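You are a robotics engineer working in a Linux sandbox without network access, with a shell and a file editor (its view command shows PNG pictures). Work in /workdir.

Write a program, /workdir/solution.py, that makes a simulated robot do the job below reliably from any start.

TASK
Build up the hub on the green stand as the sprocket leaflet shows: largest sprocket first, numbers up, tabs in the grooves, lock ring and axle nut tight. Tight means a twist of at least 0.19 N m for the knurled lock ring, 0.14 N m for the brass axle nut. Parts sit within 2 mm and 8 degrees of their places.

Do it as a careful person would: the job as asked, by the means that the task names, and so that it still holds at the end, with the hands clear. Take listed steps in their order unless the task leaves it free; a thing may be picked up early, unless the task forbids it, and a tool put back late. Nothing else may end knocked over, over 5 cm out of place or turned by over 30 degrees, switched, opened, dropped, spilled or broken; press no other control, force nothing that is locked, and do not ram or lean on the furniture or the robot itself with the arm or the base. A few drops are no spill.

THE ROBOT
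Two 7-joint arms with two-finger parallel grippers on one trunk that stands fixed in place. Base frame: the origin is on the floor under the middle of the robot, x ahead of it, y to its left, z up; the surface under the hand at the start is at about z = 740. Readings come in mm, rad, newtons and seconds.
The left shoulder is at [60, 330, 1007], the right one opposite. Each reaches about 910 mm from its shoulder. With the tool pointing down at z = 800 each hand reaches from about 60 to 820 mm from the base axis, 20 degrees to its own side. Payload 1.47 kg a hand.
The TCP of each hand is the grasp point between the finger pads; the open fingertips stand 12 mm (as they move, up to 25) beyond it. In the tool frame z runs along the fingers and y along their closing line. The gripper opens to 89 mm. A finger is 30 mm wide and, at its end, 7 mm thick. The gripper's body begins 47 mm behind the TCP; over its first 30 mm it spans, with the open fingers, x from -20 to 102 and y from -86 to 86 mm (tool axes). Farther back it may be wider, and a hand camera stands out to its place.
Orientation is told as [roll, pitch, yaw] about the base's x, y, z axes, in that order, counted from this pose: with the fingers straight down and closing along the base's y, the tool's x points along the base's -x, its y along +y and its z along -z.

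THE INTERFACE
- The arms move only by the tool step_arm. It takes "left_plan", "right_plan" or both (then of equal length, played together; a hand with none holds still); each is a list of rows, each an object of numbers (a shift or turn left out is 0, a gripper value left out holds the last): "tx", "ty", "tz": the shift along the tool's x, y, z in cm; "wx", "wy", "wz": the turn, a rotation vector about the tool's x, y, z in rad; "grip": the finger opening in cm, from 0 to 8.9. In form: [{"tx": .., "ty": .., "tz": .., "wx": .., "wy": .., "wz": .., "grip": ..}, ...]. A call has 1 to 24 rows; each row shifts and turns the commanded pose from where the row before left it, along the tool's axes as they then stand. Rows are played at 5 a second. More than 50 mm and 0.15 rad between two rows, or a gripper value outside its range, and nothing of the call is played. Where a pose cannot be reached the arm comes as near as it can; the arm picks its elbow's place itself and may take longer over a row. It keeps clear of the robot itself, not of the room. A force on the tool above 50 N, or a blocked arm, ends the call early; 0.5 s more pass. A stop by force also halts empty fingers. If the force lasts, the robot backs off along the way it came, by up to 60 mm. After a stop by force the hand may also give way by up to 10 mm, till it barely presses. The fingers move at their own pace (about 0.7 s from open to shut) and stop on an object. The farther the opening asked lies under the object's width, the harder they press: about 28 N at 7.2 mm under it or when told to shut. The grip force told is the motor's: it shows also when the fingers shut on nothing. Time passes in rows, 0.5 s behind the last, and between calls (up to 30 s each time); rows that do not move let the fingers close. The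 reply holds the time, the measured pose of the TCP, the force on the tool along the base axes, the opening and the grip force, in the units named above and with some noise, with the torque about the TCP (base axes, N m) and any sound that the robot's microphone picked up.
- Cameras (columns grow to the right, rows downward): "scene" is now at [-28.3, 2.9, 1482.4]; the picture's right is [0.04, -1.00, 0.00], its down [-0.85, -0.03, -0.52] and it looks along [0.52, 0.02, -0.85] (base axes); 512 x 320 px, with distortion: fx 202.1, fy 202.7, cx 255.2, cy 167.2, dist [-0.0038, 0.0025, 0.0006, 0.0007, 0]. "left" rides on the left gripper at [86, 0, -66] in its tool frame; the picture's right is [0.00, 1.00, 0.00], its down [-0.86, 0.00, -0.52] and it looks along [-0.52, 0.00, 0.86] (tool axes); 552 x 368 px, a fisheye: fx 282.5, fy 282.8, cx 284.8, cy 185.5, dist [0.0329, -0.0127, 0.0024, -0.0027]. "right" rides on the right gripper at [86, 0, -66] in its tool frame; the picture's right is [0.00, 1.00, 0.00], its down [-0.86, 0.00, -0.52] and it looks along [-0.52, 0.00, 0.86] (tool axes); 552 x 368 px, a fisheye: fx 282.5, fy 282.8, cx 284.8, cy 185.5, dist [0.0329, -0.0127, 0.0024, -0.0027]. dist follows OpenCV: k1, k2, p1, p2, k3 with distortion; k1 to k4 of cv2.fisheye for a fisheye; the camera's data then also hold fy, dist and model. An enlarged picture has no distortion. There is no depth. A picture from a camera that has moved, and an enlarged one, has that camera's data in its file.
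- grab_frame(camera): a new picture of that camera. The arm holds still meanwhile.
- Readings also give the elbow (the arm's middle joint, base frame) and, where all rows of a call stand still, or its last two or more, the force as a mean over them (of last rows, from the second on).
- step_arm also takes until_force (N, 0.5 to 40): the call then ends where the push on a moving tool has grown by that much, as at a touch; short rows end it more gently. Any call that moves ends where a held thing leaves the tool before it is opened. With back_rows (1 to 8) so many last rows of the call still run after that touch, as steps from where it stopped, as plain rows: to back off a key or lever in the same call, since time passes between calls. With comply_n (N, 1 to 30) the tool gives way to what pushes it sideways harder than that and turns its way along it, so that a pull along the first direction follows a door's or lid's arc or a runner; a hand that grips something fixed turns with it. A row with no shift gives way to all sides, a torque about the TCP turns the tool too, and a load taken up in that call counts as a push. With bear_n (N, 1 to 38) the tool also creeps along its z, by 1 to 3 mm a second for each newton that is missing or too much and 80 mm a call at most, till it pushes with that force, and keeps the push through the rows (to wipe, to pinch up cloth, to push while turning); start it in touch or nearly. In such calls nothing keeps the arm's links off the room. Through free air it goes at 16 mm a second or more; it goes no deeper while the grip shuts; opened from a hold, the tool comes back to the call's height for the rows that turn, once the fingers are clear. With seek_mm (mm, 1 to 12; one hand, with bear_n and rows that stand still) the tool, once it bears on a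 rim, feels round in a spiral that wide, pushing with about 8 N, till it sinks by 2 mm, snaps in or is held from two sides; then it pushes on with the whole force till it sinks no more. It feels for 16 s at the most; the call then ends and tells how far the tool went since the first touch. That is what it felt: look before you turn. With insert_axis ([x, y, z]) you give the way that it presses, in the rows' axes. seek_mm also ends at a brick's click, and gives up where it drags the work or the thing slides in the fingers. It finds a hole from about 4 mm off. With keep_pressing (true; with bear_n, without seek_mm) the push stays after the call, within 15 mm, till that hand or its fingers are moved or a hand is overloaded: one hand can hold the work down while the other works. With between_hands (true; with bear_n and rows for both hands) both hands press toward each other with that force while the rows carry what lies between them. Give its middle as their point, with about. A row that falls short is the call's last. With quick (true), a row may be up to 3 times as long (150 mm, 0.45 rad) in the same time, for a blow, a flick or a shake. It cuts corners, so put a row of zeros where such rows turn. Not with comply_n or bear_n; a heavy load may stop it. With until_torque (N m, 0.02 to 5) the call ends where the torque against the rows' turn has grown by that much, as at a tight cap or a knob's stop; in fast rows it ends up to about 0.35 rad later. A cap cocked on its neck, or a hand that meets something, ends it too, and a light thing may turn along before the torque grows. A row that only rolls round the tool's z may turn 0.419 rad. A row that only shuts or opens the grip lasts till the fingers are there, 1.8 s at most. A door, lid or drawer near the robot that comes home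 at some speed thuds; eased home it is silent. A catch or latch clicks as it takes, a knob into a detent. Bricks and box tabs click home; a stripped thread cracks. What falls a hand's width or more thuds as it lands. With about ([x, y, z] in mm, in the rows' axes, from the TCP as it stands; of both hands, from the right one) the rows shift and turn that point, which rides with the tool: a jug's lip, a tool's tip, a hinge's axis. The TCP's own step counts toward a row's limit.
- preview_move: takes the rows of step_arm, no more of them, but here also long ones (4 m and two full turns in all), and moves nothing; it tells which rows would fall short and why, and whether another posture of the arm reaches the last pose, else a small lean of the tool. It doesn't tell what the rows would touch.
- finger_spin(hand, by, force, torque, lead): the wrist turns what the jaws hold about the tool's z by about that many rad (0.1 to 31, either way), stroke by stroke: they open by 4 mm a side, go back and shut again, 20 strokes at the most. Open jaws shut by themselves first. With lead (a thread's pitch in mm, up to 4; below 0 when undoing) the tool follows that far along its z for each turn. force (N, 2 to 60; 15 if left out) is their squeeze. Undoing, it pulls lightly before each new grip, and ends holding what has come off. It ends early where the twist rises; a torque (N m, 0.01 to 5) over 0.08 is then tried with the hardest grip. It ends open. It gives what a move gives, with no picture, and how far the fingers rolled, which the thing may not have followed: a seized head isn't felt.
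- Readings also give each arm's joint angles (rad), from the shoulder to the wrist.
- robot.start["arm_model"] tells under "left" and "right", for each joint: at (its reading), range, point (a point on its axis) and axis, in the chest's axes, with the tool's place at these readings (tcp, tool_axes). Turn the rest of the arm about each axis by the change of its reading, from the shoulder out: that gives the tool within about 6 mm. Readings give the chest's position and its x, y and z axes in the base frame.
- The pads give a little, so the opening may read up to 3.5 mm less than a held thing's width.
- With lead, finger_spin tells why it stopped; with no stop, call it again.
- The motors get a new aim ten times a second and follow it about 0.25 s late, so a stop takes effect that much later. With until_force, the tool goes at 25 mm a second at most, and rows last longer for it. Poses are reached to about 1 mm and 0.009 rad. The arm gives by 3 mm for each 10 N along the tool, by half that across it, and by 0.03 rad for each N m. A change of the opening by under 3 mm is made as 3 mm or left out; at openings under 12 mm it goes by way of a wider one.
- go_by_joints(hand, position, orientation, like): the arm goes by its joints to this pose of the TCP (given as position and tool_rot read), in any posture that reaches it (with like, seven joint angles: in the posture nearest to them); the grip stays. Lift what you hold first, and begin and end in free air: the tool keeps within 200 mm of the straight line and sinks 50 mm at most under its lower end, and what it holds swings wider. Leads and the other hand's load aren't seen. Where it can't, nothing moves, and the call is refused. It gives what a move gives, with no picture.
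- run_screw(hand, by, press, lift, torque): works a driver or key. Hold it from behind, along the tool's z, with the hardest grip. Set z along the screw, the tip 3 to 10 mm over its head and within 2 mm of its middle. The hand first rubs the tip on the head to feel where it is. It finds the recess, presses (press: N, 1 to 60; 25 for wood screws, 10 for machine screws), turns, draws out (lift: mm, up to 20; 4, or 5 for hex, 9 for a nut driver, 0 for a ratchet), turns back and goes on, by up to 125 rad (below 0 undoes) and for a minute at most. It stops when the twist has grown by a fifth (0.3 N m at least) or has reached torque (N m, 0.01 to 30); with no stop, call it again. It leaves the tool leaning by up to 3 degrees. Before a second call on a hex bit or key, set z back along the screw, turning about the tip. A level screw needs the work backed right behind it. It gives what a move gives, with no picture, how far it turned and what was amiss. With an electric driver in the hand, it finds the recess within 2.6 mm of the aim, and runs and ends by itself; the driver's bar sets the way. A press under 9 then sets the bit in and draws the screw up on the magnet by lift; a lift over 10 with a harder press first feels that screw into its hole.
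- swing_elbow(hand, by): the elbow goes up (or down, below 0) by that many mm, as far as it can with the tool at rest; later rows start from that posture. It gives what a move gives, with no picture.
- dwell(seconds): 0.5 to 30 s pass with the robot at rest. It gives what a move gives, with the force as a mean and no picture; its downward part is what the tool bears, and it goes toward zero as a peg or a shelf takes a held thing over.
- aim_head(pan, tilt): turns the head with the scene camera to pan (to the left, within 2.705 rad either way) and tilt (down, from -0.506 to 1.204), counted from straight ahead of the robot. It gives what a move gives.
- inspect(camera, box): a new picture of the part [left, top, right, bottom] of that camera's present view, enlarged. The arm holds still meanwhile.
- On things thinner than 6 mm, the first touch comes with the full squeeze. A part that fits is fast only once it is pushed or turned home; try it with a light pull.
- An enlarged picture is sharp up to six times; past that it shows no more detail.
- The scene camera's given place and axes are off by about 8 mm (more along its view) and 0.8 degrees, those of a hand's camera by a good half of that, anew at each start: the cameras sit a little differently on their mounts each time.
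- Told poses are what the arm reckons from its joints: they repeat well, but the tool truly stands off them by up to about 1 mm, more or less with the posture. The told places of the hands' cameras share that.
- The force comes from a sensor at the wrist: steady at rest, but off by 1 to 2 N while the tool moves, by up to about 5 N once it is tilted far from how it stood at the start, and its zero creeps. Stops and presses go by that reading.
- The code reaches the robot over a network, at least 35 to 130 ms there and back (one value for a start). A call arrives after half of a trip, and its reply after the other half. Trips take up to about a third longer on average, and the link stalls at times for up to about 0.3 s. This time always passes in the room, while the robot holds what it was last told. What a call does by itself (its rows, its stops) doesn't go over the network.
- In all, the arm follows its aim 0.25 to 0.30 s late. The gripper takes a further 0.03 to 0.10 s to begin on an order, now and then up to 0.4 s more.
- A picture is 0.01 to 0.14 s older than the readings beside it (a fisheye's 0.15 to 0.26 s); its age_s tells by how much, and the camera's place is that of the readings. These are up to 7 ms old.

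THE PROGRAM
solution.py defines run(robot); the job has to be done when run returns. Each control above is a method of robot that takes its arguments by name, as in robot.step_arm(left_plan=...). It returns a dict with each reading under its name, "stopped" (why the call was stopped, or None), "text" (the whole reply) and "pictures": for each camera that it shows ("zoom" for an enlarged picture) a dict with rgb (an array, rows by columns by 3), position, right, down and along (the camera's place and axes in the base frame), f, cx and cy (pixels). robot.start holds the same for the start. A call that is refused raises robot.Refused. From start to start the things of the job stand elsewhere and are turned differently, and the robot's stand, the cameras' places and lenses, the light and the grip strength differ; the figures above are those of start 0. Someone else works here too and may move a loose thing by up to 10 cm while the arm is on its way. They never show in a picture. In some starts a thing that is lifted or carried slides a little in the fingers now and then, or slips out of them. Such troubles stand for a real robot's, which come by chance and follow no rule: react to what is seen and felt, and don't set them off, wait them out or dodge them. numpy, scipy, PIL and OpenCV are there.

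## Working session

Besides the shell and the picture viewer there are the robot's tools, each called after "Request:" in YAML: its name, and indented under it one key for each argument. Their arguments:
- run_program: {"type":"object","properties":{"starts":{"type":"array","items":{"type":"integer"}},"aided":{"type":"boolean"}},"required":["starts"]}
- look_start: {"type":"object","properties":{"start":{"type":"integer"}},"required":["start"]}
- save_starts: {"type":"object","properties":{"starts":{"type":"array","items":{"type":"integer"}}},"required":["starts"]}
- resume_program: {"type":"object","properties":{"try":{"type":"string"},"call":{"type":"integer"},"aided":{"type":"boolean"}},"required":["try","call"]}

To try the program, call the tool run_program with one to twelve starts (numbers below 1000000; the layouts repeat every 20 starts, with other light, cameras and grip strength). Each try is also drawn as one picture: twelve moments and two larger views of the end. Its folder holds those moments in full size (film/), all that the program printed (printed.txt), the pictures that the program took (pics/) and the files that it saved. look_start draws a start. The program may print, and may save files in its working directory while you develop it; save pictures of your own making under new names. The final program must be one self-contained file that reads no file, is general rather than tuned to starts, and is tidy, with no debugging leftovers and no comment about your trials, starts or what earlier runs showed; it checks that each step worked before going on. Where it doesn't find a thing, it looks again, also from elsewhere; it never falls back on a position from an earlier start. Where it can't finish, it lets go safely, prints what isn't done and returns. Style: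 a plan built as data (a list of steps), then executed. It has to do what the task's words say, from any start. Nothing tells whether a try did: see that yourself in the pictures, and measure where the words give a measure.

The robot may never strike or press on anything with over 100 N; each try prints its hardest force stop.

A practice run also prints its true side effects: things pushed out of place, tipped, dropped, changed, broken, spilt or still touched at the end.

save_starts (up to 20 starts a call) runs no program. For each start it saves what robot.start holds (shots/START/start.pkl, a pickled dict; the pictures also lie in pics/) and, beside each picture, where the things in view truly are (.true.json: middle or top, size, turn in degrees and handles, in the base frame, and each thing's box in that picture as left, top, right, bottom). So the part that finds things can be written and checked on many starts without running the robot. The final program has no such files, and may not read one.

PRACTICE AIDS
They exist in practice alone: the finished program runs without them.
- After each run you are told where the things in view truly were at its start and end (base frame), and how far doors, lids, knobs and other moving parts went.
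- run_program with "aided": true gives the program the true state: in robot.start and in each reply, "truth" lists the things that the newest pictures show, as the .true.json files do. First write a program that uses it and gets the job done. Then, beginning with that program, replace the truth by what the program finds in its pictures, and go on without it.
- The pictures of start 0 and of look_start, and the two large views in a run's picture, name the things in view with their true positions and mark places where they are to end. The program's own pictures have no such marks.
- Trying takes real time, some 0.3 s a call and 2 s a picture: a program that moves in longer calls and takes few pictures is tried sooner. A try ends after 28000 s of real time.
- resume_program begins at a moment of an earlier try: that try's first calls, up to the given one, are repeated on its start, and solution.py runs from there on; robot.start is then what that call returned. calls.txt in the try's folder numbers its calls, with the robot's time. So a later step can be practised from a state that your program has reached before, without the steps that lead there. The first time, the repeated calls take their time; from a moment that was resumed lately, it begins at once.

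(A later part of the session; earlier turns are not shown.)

Request:
run_program:
  starts: [0]
  aided: true

```text
start 0: the program ran to its end; ended at 71 s after 43 calls; force stops 0; side effects: none; picture: runs/012_start0/film.png
truly, at the start (base frame, mm): spoke guard middle [518.0, 270.0, 762.0], turned -90.0 degrees; twenty-eight-tooth sprocket middle [522.0, 120.0, 762.0], turned -90.0 degrees; spacer ring middle [302.0, 181.0, 760.0], turned -90.0 degrees; twenty-four-tooth sprocket middle [525.0, -340.0, 762.0], turned -90.0 degrees; spacer ring middle [308.0, 111.0, 760.0], turned -90.0 degrees; twenty-one-tooth sprocket middle [360.0, 265.0, 762.0], turned -90.0 degrees; spacer ring middle [308.0, 41.0, 760.0], turned -90.0 degrees; nineteen-tooth sprocket middle [535.0, -210.0, 762.0], turned -90.0 degrees; spacer ring middle [308.0, -123.0, 760.0], turned -90.0 degrees; seventeen-tooth sprocket middle [395.0, 139.0, 762.0], turned -90.0 degrees; spacer ring middle [315.0, -191.0, 760.0], turned -90.0 degrees; fifteen-tooth sprocket middle [435.0, -191.0, 762.0], turned -90.0 degrees; spacer ring middle [318.0, -259.0, 760.0], turned -90.0 degrees; thirteen-tooth sprocket middle [312.0, -41.0, 762.0], turned -90.0 degrees; spacer ring middle [330.0, -327.0, 760.0], turned -90.0 degrees; twelve-tooth sprocket middle [418.0, -286.0, 762.0], turned -90.0 degrees
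truly, at the end (base frame, mm): spoke guard middle [518.0, 270.0, 762.0], turned -90.0 degrees; twenty-eight-tooth sprocket middle [522.0, 120.0, 762.0], turned -90.0 degrees; spacer ring middle [302.0, 181.0, 760.0], turned -90.0 degrees; twenty-four-tooth sprocket middle [525.0, -340.0, 762.0], turned -90.0 degrees; spacer ring middle [308.0, 111.0, 760.0], turned -90.0 degrees; twenty-one-tooth sprocket middle [360.0, 265.0, 762.0], turned -90.0 degrees; spacer ring middle [308.0, 41.0, 760.0], turned -90.0 degrees; nineteen-tooth sprocket middle [535.0, -210.0, 762.0], turned -90.0 degrees; spacer ring middle [308.0, -123.0, 760.0], turned -90.0 degrees; seventeen-tooth sprocket middle [395.0, 139.0, 762.0], turned -90.0 degrees; spacer ring middle [315.0, -191.0, 760.0], turned -90.0 degrees; fifteen-tooth sprocket middle [435.0, -191.0, 762.0], turned -90.0 degrees; spacer ring middle [318.0, -259.0, 760.0], turned -90.0 degrees; thirteen-tooth sprocket middle [312.0, -41.0, 762.0], turned -90.0 degrees; spacer ring middle [330.0, -327.0, 760.0], turned -90.0 degrees; twelve-tooth sprocket middle [418.0, -286.0, 762.0], turned -90.0 degrees
mv [-0.18 -0.7  -0.05] [ 0.25 -0.06  0.09] | r [-0.28 -0.3   0.05] [ 0.02 -0.16  0.03] | s1.2 [-0.08 -0.6   0.25] [ 0.02 -0.16  0.03] | s2.4 [ 0.62 -0.4   0.35] [ 0.02 -0.16  0.03] | uf [ 0.62 -0.5  -0.65] [ 0.09 -0.07  0.03] | 
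mv [-0.32 -0.04 -0.27] [-0.18  0.1  -0.25] | r [ 0.08 -0.04 -0.57] [-0.03  0.23 -0.17] | s1.2 [ 0.28  0.26 -0.17] [-0.03  0.23 -0.17] | s2.4 [-0.12 -0.64  0.13] [-0.03  0.23 -0.17] | uf [-0.02 -0.24 -0.17] [-0.03  0.23 -0.17] | 
mv [-0.35  0.23 -0.21] [-0.16  0.01  0.03] | r [-0.15  0.03 -0.21] [-0.08 -0.08  0.15] | s1.2 [ 0.25 -0.17 -0.11] [-0.08 -0.08  0.15] | s2.4 [-0.05 -0.17 -0.01] [-0.08 -0.08  0.15] | uf [-0.05 -0.57 -0.81] [-0.08 -0.08  0.15] | 
mv [ 0.09 -0.84 -0.08] [ 0.14  0.15 -0.15] | r [ 0.49 -0.34  0.12] [ 0.14  0.15 -0.04] | s1.2 [ 0.19 -0.54 -0.08] [ 0.14  0.15 -0.15] | s2.4 [-0.11 -0.64  0.22] [ 0.14  0.15 -0.04] | uf [-0.01 -0.94 -0.08] [ 0.14  0.15 -0.15] | 
mv [-0.14 -0.02  0.27] [ 0.17  0.12 -0.04] | r [-0.14 -0.02  0.27] [-0.11  0.04 -0.04] | s1.2 [ 0.26 -0.42  0.57] [-0.07  0.15 -0.04] | s2.4 [-0.24 -0.02  0.27] [-0.07  0.15 -0.04] | uf [ 0.16  0.48 -0.23] [-0.07  0.15 -0.04] | 
mv [ 0.84  0.05 -0.12] [ 0.02 -0.2   0.12] | r [ 0.74  0.05 -0.12] [ 0.08 -0.12  0.15] | s1.2 [ 0.04 -0.15 -0.22] [ 0.08 -0.12  0.15] | s2.4 [0.04 0.05 0.48] [ 0.08 -0.12  0.15] | uf [ 0.04 -0.15  0.88] [ 0.08 -0.12  0.15] | 
mv [1.16 0.73 0.32] [0.16 0.01 0.05] | r [0.96 0.73 0.22] [ 0.16  0.01 -0.  ] | s1.2 [-0.04  0.33  0.32] [ 0.16  0.01 -0.  ] | s2.4 [0.46 0.43 0.22] [ 0.16  0.01 -0.  ] | uf [ 0.36 -0.07  0.12] [ 0.16  0.01 -0.  ] | 
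mv [-0.   -0.3   0.29] [ 0.01  0.02 -0.19] | r [ 0.4  -0.1  -0.11] [ 0.01  0.02 -0.25] | s1.2 [ 0.3  -0.    0.89] [ 0.01  0.02 -0.25] | s2.4 [ 0.5  -0.    0.09] [ 0.01  0.02 -0.25] | uf [ 0.4  -0.2   0.79] [ 0.01  0.02 -0.19] |
```

View /workdir/pics/m.png

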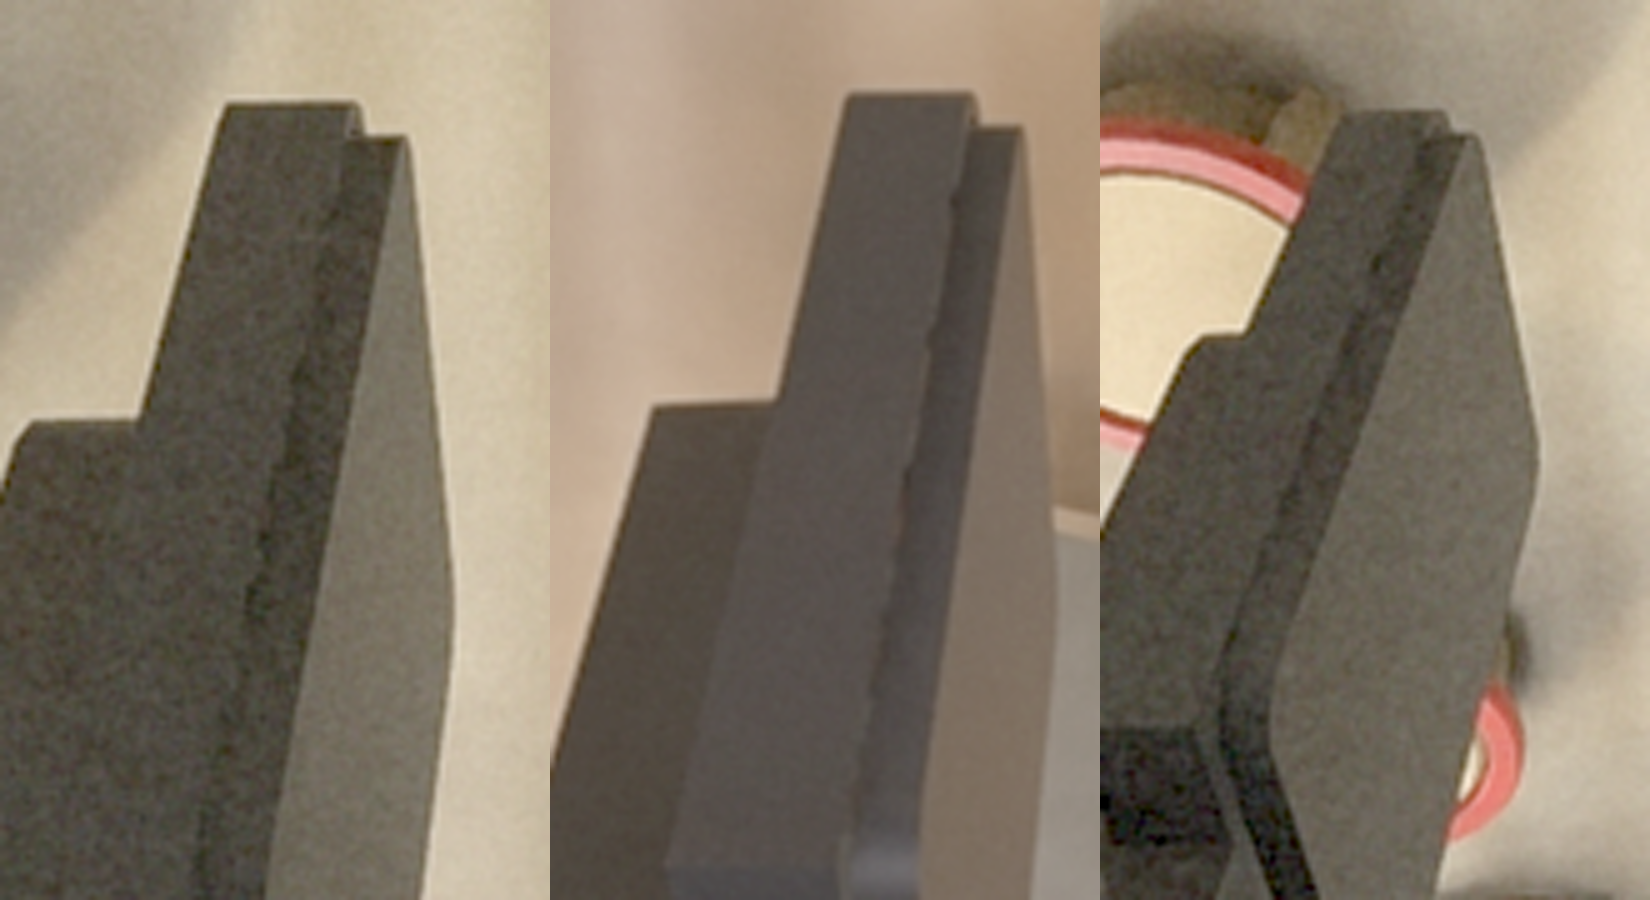

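```bash
cd /workdir; ls; ls dev runs; cat dev/lib1.py; cat dev/env.py; cat dev/vis.py; cat dev/mont.py
```

```text
dev
pics
runs
shots
solution.py
start0
dev:
e1.py
e2.py
e3.py
e4.py
e5.py
e6.py
e7.py
e8.py
e9.py
env.py
lib0.py
lib1.py
m1.py
m2.py
meas.py
mont.py
vis.py

runs:
002_start1
003_start0
004_start0
005_start0
006_start0
007_start0
008_start0
009_start0
010_start14
010_start3
010_start9
011_start14
011_start3
012_start0
import numpy as np, cv2, pickle, math
from scipy.spatial.transform import Rotation as Rot
np.set_printoptions(suppress=True, precision=3, linewidth=200)
import builtins
_LOG = open('log.txt', 'a')
def print(*a): builtins.print(*a, file=_LOG, flush=True)
R0 = np.diag([-1.0, 1.0, -1.0])
PI = math.pi
def rmat(rpy): return Rot.from_euler('xyz', rpy).as_matrix() @ R0
def rpy_of(R): return Rot.from_matrix(R @ R0).as_euler('xyz')
def tip_of(w):
    a = math.acos((w/2 - 9.0)/55.0); return 12 + 55*math.sin(a) - 42.04
def fproj(pic, P):
    d = np.asarray(P, float) - pic['position']
    x, y, z = d @ pic['right'], d @ pic['down'], d @ pic['along']
    if pic.get('model') == 'fisheye':
        r = np.hypot(x, y); th = np.arctan2(r, z); k = pic['dist']
        td = th*(1+k[0]*th**2+k[1]*th**4+k[2]*th**6+k[3]*th**8); s = td/np.maximum(r, 1e-9)
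        return np.stack([pic['cx']+pic['f']*x*s, pic['cy']+pic['fy']*y*s], -1)
    return np.stack([pic['cx']+pic['f']*x/z, pic['cy']+pic.get('fy', pic['f'])*y/z], -1)
CAM_P = np.array([86., 0, -66]); CAM_R = np.array([[0,1,0],[-0.856,0,-0.517],[-0.517,0,0.856]]).T
LENS = dict(f=282.5, fy=282.8, cx=284.8, cy=185.5, dist=[0.0329,-0.0127,0.0024,-0.0027], model='fisheye')
class Arm:
    def __init__(s, bot, h):
        s.b, s.h, s.r = bot, h, bot.r; s.sync()
    def get(s, k): return np.array(s.b.last[s.h+'_'+k], float)
    @property
    def p(s): return s.get('position')
    @property
    def R(s): return rmat(s.get('tool_rot'))
    @property
    def F(s): return s.get('wrist_force')
    @property
    def w(s): return float(s.get('grip_width'))
    def sync(s): s.cp, s.cR = s.p, s.R
    def say(s, t=''):
        print(f"{t} {s.h} t={s.b.last['time']} cmd{s.cp.round(2)} p{s.p} rot{s.get('tool_rot')} F{s.F} T{s.get('torque')} w={s.w} gf={s.get('finger_force')} {(s.b.last['stopped'] or '')[:70]} {s.b.last.get('sound','')}")
    def rows(s, p, R=None, step=40., astep=0.14, grip=None, n=None):
        R = s.cR if R is None else R; p = np.array(p, float); p0, Rc = s.cp, s.cR; s.p0 = p0
        rv = Rot.from_matrix(Rc.T @ R).as_rotvec()
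        n = n or max(1, int(np.ceil(max(np.linalg.norm(p-p0)/step, np.linalg.norm(rv)/astep)-1e-6)))
        out = []
        for i in range(n):
            d = Rc.T @ (p-p0)/n/10
            row = dict(tx=d[0], ty=d[1], tz=d[2], wx=rv[0]/n, wy=rv[1]/n, wz=rv[2]/n)
            if grip is not None: row['grip'] = grip/10
            out.append({k: float(v) for k, v in row.items()})
            Rc = Rc @ Rot.from_rotvec(rv/n).as_matrix()
        s.cp, s.cR = p, R
        return out
    def play(s, rows, t='', **kw):
        while rows:
            s.b.last = s.r.step_arm(**{s.h+'_plan': rows[:24]}, **kw); rows = rows[24:]
            if s.b.last['stopped']: break
        s.say(t)
        if s.b.last['stopped']:
            d = s.cp - s.p0; n = np.linalg.norm(d)
            s.cp = s.p0 + d*((s.p-s.p0)@d)/n**2 if n > 1e-6 else s.p
        return s.b.last
    def move(s, p, R=None, grip=None, step=40., t='move', **kw):
        return s.play(s.rows(p, R, step=step, grip=grip), t, **kw)
    def by(s, d, **kw): return s.move(s.cp+np.array(d, float), **kw)
    def grip(s, w): return s.play([{'grip': w/10}], 'grip')
    def rest(s, n=3): return s.play([{}]*n, 'rest')
    def fk(s, q):
        m = s.b.model[s.h]; R = np.eye(3); t = np.zeros(3); J = []
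        for qi, q0, pt, ax in zip(q, m['at'], m['point'], m['axis']):
            pt, ax = np.array(pt), np.array(ax)/np.linalg.norm(ax)
            J.append((R@pt+t, R@ax)); Q = Rot.from_rotvec(ax*(qi-q0)).as_matrix()
            t = t + R@(pt - Q@pt); R = R@Q
        p = R@np.array(m['tcp'])+t; A = R@np.array(m['tool_axes']).T
        return p + [0,0,1007], A, np.array([np.r_[np.cross(a, p-o), a*300] for o, a in J]).T
    def ik(s, p, R, j3=-0.3):
        sg = 1 if s.h == 'right' else -1
        az = math.atan2(p[1]+sg*330, p[0]-60)*sg; yaw = rpy_of(R)[2]*sg
        q = np.array([az-j3, 0, j3, 1.9, 0, 1.2, (az-yaw) % (2*PI) - PI])
        for i in range(100):
            pp, A, J = s.fk(q); e = np.r_[p-pp, Rot.from_matrix(R@A.T).as_rotvec()*300]; J[:,2] = 0
            dq = J.T@np.linalg.solve(J@J.T+100*np.eye(6), e); q += dq*min(1, 0.3/abs(dq).max())
            if np.linalg.norm(e) < 0.1: break
        return q
    def jump(s, p, R, j3=-0.3):
        p = np.array(p, float); q = s.ik(p, R, j3)
        s.b.last = s.r.go_by_joints(hand=s.h, position=[float(v) for v in p], orientation=[float(v) for v in rpy_of(R)], like=[float(v) for v in q])
        s.cp, s.cR = p, R; s.say('jump'); print('   q', q, s.get('joint angles'))
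    def cam(s):
        C = s.R @ CAM_R; d = dict(s.b.lens[s.h]); d.update(position=s.p + s.R@CAM_P, right=C[:,0], down=C[:,1], along=C[:,2]); return d
    def zoom(s, P, rad, name=None):
        c = s.cam(); uv = fproj(c, P); w = max(46, c['f']*rad/np.linalg.norm(np.array(P)-c['position']))
        u, v = uv; wv = min(w, 184); v = np.clip(v, wv, 368-wv); u = np.clip(u, w, 552-w)
        r = s.r.inspect(camera=s.h, box=[int(round(x)) for x in (u-w, v-wv, u+w, v+wv)])
        z = dict(r['pictures']['zoom']); z['tcp'] = (s.p, s.R); z['w'] = s.w
        if 'truth' in r: s.b.truth = r['truth']
        if name: pickle.dump(z, open(name+'.pkl', 'wb')); cv2.imwrite(name+'.png', z['rgb'][..., ::-1])
        return z
    def eye(s, P, dist, R):
        return np.array(P) - R@CAM_R[:,2]*dist - R@CAM_P, R
class Bot:
    def __init__(s, robot):
        s.r = robot; s.last = robot.start; s.model = robot.start.get('arm_model')
        s.lens = {h: ({k: robot.start['pictures'][h][k] for k in LENS} if h in robot.start.get('pictures', {}) else LENS) for h in ('left','right')}
        s.L, s.Rt = Arm(s, 'left'), Arm(s, 'right')
    def tell(s, names=None):
        r = s.r.grab_frame(camera='scene')
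        for t in r.get('truth', []):
            if names is None or any(n in t['name'] for n in names): print('   TRUTH', t['name'], t['centre'], t['size'], t['yaw'], t['tilt'], t['foot_top_z'])
import pickle,glob,numpy as np,sys
exec(open('/workdir/dev/lib1.py').read().replace("open('log.txt', 'a')","sys.stdout"))
from scipy import ndimage as ni
def sample(img, uv):
    sh = uv.shape[:-1]; m = uv.reshape(-1, 1, 2).astype(np.float32)
    return np.stack([ni.map_coordinates(img[..., c], [m[:,0,1], m[:,0,0]], order=1, mode='nearest') for c in range(img.shape[2])], -1).reshape(*sh, -1)
def pin(z, Pc): return np.stack([z['cx']+z['f']*Pc[...,0]/Pc[...,2], z['cy']+z['f']*Pc[...,1]/Pc[...,2]], -1)
import sys
from PIL import Image
def mont(files, out, cols=3, scale=1.0):
    ims=[Image.open(f).convert('RGB') for f in files]
    ims=[i.resize((int(i.width*scale),int(i.height*scale)),Image.LANCZOS) for i in ims]
    w=max(i.width for i in ims);h=max(i.height for i in ims)
    W=Image.new('RGB',(w*cols,h*((len(ims)+cols-1)//cols)))
    for k,i in enumerate(ims): W.paste(i,((k%cols)*w,(k//cols)*h))
    W.save(out)
if __name__=='__main__':
    mont(sys.argv[4:], sys.argv[1], int(sys.argv[2]), float(sys.argv[3]))
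```

View /workdir/start0/pics/000_scene.png

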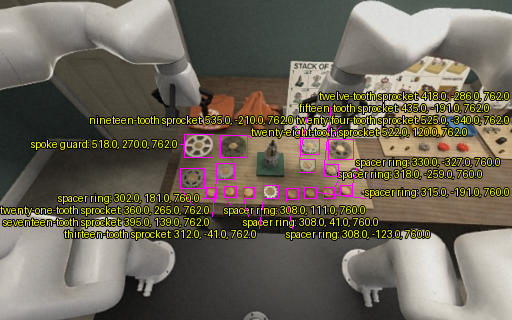

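```bash
cd /workdir; ls runs/004_start0 runs/007_start0 runs/009_start0 runs/011_start3; cat dev/e7.py; cat dev/e8.py; cat dev/e9.py
```

```text
runs/004_start0:
calls.txt
film
film.png
guard.pkl
guard.png
hub31.pkl
hub31.png
hubtop.pkl
hubtop.png
lock.pkl
lock.png
nut.pkl
nut.png
peg.pkl
peg.png
pics
printed.txt
ring.pkl
ring.png
s12.pkl
s12.png
s13.pkl
s13.png
s15.pkl
s15.png
s17.pkl
s17.png
s19.pkl
s19.png
s21.pkl
s21.png
s24.pkl
s24.png
s28.pkl
s28.png
solution.py

runs/007_start0:
calls.txt
film
film.png
g0.pkl
g0.png
g0tip.pkl
g0tip.png
g41.pkl
g41.png
g89.pkl
g89.png
gside.pkl
gside.png
gsidetip.pkl
gsidetip.png
hubside.pkl
hubside.png
hubside2.pkl
hubside2.png
lock.pkl
lock.png
nut.pkl
nut.png
pics
printed.txt
ring.pkl
ring.png
s12.pkl
s12.png
solution.py

runs/009_start0:
calls.txt
film
film.png
g1.pkl
g1.png
g2.pkl
g2.png
g3.pkl
g3.png
g4.pkl
g4.png
g5.pkl
g5.png
g6.pkl
g6.png
hub45.pkl
hub45.png
hubtop180.pkl
hubtop180.png
hubtop270.pkl
hubtop270.png
hubtop90.pkl
hubtop90.png
pics
printed.txt
solution.py

runs/011_start3:
H.pkl
calls.txt
film
film.png
left_f0.pkl
left_f0.png
left_f30.pkl
left_f30.png
left_f60.pkl
left_f60.png
left_f89.pkl
left_f89.png
left_obl180.pkl
left_obl180.png
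left_obl270.pkl
left_obl270.png
left_obl90.pkl
left_obl90.png
left_top180.pkl
left_top180.png
left_top270.pkl
left_top270.png
left_top90.pkl
left_top90.png
log.txt
pics
printed.txt
right_f0.pkl
right_f0.png
right_f30.pkl
right_f30.png
right_f60.pkl
right_f60.png
right_f89.pkl
right_f89.png
right_obl180.pkl
right_obl180.png
right_obl270.pkl
right_obl270.png
right_obl90.pkl
right_obl90.png
right_top180.pkl
right_top180.png
right_top270.pkl
right_top270.png
right_top90.pkl
right_top90.png
scene.pkl
solution.py
def run(robot):
    b = Bot(robot); L, R = b.L, b.Rt
    R.jump([350, -400, 1020], rmat((0,0,-PI/2)))
    L.jump([440, -41, 980], rmat((0,0,PI/2)))
    L.grip(0); L.move([440,-41,925+tip_of(0)])
    L.by([0,0,-20], step=1.2, until_force=2, t='touch'); print(' axle top z', L.p[2]-tip_of(0))
    L.by([0,0,10]); L.grip(60)
    H=np.array([438.,-41])
    for yaw in (90,180,90,180,270):
        Rm=rmat((0,0,np.radians(yaw)))
        L.move([*H,865+tip_of(35)],Rm,step=10); L.rest(); F0=L.F
        L.grip(38); L.grip(33); L.rest(); F=L.F-F0
        y=Rm[:2,1]; c=L.p[:2]@y
        print('  pinch', yaw, L.p, F, 'along', c, 'force', F[:2]@y)
        H = H + y*(c-H@y)
        print('  H',H)
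        L.grip(60)
    L.by([0,0,60])
    L.zoom([*H,880],40,'hub45')
    for yaw in (270,180,90):
        L.move(*L.eye([*H,880],200,rmat((0,0.543,np.radians(yaw))))); L.zoom([*H,880],35,f'hubtop{yaw}')
    C=np.array([518,270,763]); w=62
    Rm = rmat((0,PI/4,PI*5/6)); corner = Rm@np.array([-15,0,tip_of(56)])
    L.move(C-corner+[0,0,200], Rm, grip=w)
    L.move(C-corner+[0,0,4], step=30)
    L.by([0,0,-10.5], step=1.1, until_force=2, t='touch')
    L.grip(55); L.rest(); L.zoom(C,60,'g1'); L.grip(0); L.rest(); L.zoom(C,60,'g2')
    L.by([0,0,10],step=2); L.zoom(C+[0,0,10],60,'g3'); b.tell(['guard'])
    L.by([0,0,170],step=20); L.zoom(C+[0,0,180],60,'g4'); b.tell(['guard'])
    L.move([*(H-corner[:2]),L.cp[2]],step=20); L.rest(); L.zoom([*H,943],60,'g5');L.zoom([*H,890],30,'g6'); b.tell(['guard'])
def run(robot):
    b = Bot(robot); L, R = b.L, b.Rt
    for A,sg in ((L,1),(R,-1)):
        A.jump([420, 200*sg, 950], rmat((0,0,PI/2*sg)))
    r=robot.inspect(camera='scene', box=[150,100,400,256]); pickle.dump(r['pictures']['zoom'],open('scene.pkl','wb'))
    import json
    g=[t for t in r['truth'] if 'guard' in t['name']][0]['centre']; H=np.array([g[0]-83,g[1]-310,0])
    pickle.dump(H,open('H.pkl','wb'))
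    for A,sg in ((L,1),(R,-1)):
        A.move(H+[-40,sg*100,830])
        for w in (89,60,30,0):
            A.grip(w); A.rest(1); A.zoom(A.p+A.R@[0,0,tip_of(w)-8], 30+w*0.55, f'{A.h}_f{w}')
        A.by([0,0,150]); A.grip(89)
        for yaw in (90,180,270):
            A.move(*A.eye(H+[0,0,880],170,rmat((0,0.543,sg*np.radians(yaw))))); A.rest(2); A.zoom(H+[0,0,880],35,f'{A.h}_top{yaw}')
        for yaw in (270,180,90):
            A.move(H+[0,0,950],rmat((0,0,sg*np.radians(yaw)))); A.rest(2); A.zoom(H+[0,0,880],40,f'{A.h}_obl{yaw}')
        A.move([420, 250*sg, 1000])
def run(robot):
    b = Bot(robot); L, R = b.L, b.Rt
    R.jump([350, -400, 1020], rmat((0,0,-PI/2)))
    rng=np.random.default_rng(0)
    def err(t): builtins.print(t, (L.p-L.cp).round(2), np.degrees(Rot.from_matrix(L.R@L.cR.T).as_rotvec()).round(2), end=' | ')
    for k in range(8):
        Rm=rmat((0,PI/4*(k%2),rng.uniform(1.5,3)))
        P=np.array([435,-40,990])+rng.normal(0,10,3)
        if k%4==0: L.jump([440,200,1000],Rm)
        L.move(P,Rm); err('mv'); L.rest(2); err('r')
        L.play(L.rows(L.cp+[0,0,-4.8],step=1.2)+[{}]*2); err('s1.2')
        L.play(L.rows(L.cp+[0.3,0,-4.8],step=2.4)+[{}]*2); err('s2.4')
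        L.by([0,0.3,-4.8],step=1.2,until_force=3); err('uf')
        builtins.print()
```

```bash
cd /workdir; python3 dev/mont.py /tmp/a.png 4 0.7 runs/007_start0/{hubside,gside,lock,nut}.png runs/009_start0/{g3,g5,hub45}.png runs/004_start0/{s21}.png runs/004_start0/{s19,s12,ring,peg}.png
```

```text
Traceback (most recent call last):
  File "/workdir/dev/mont.py", line 11, in <module>
    mont(sys.argv[4:], sys.argv[1], int(sys.argv[2]), float(sys.argv[3]))
    ~~~~^^^^^^^^^^^^^^^^^^^^^^^^^^^^^^^^^^^^^^^^^^^^^^^^^^^^^^^^^^^^^^^^^
  File "/workdir/dev/mont.py", line 4, in mont
    ims=[Image.open(f).convert('RGB') for f in files]
         ~~~~~~~~~~^^^
FileNotFoundError: [Errno 2] No such file or directory: 'runs/004_start0/{s21}.png'
```

View /tmp/a.png

```text
The path /tmp/a.png does not exist. Please provide a valid path.
```

```bash
cd /workdir; python3 dev/mont.py /tmp/a.png 4 0.7 runs/007_start0/{hubside,gside,lock,nut}.png runs/009_start0/{g3,g5,hub45}.png runs/004_start0/{s21,s19,s12,ring,peg}.png
```

```text
(no output)
```

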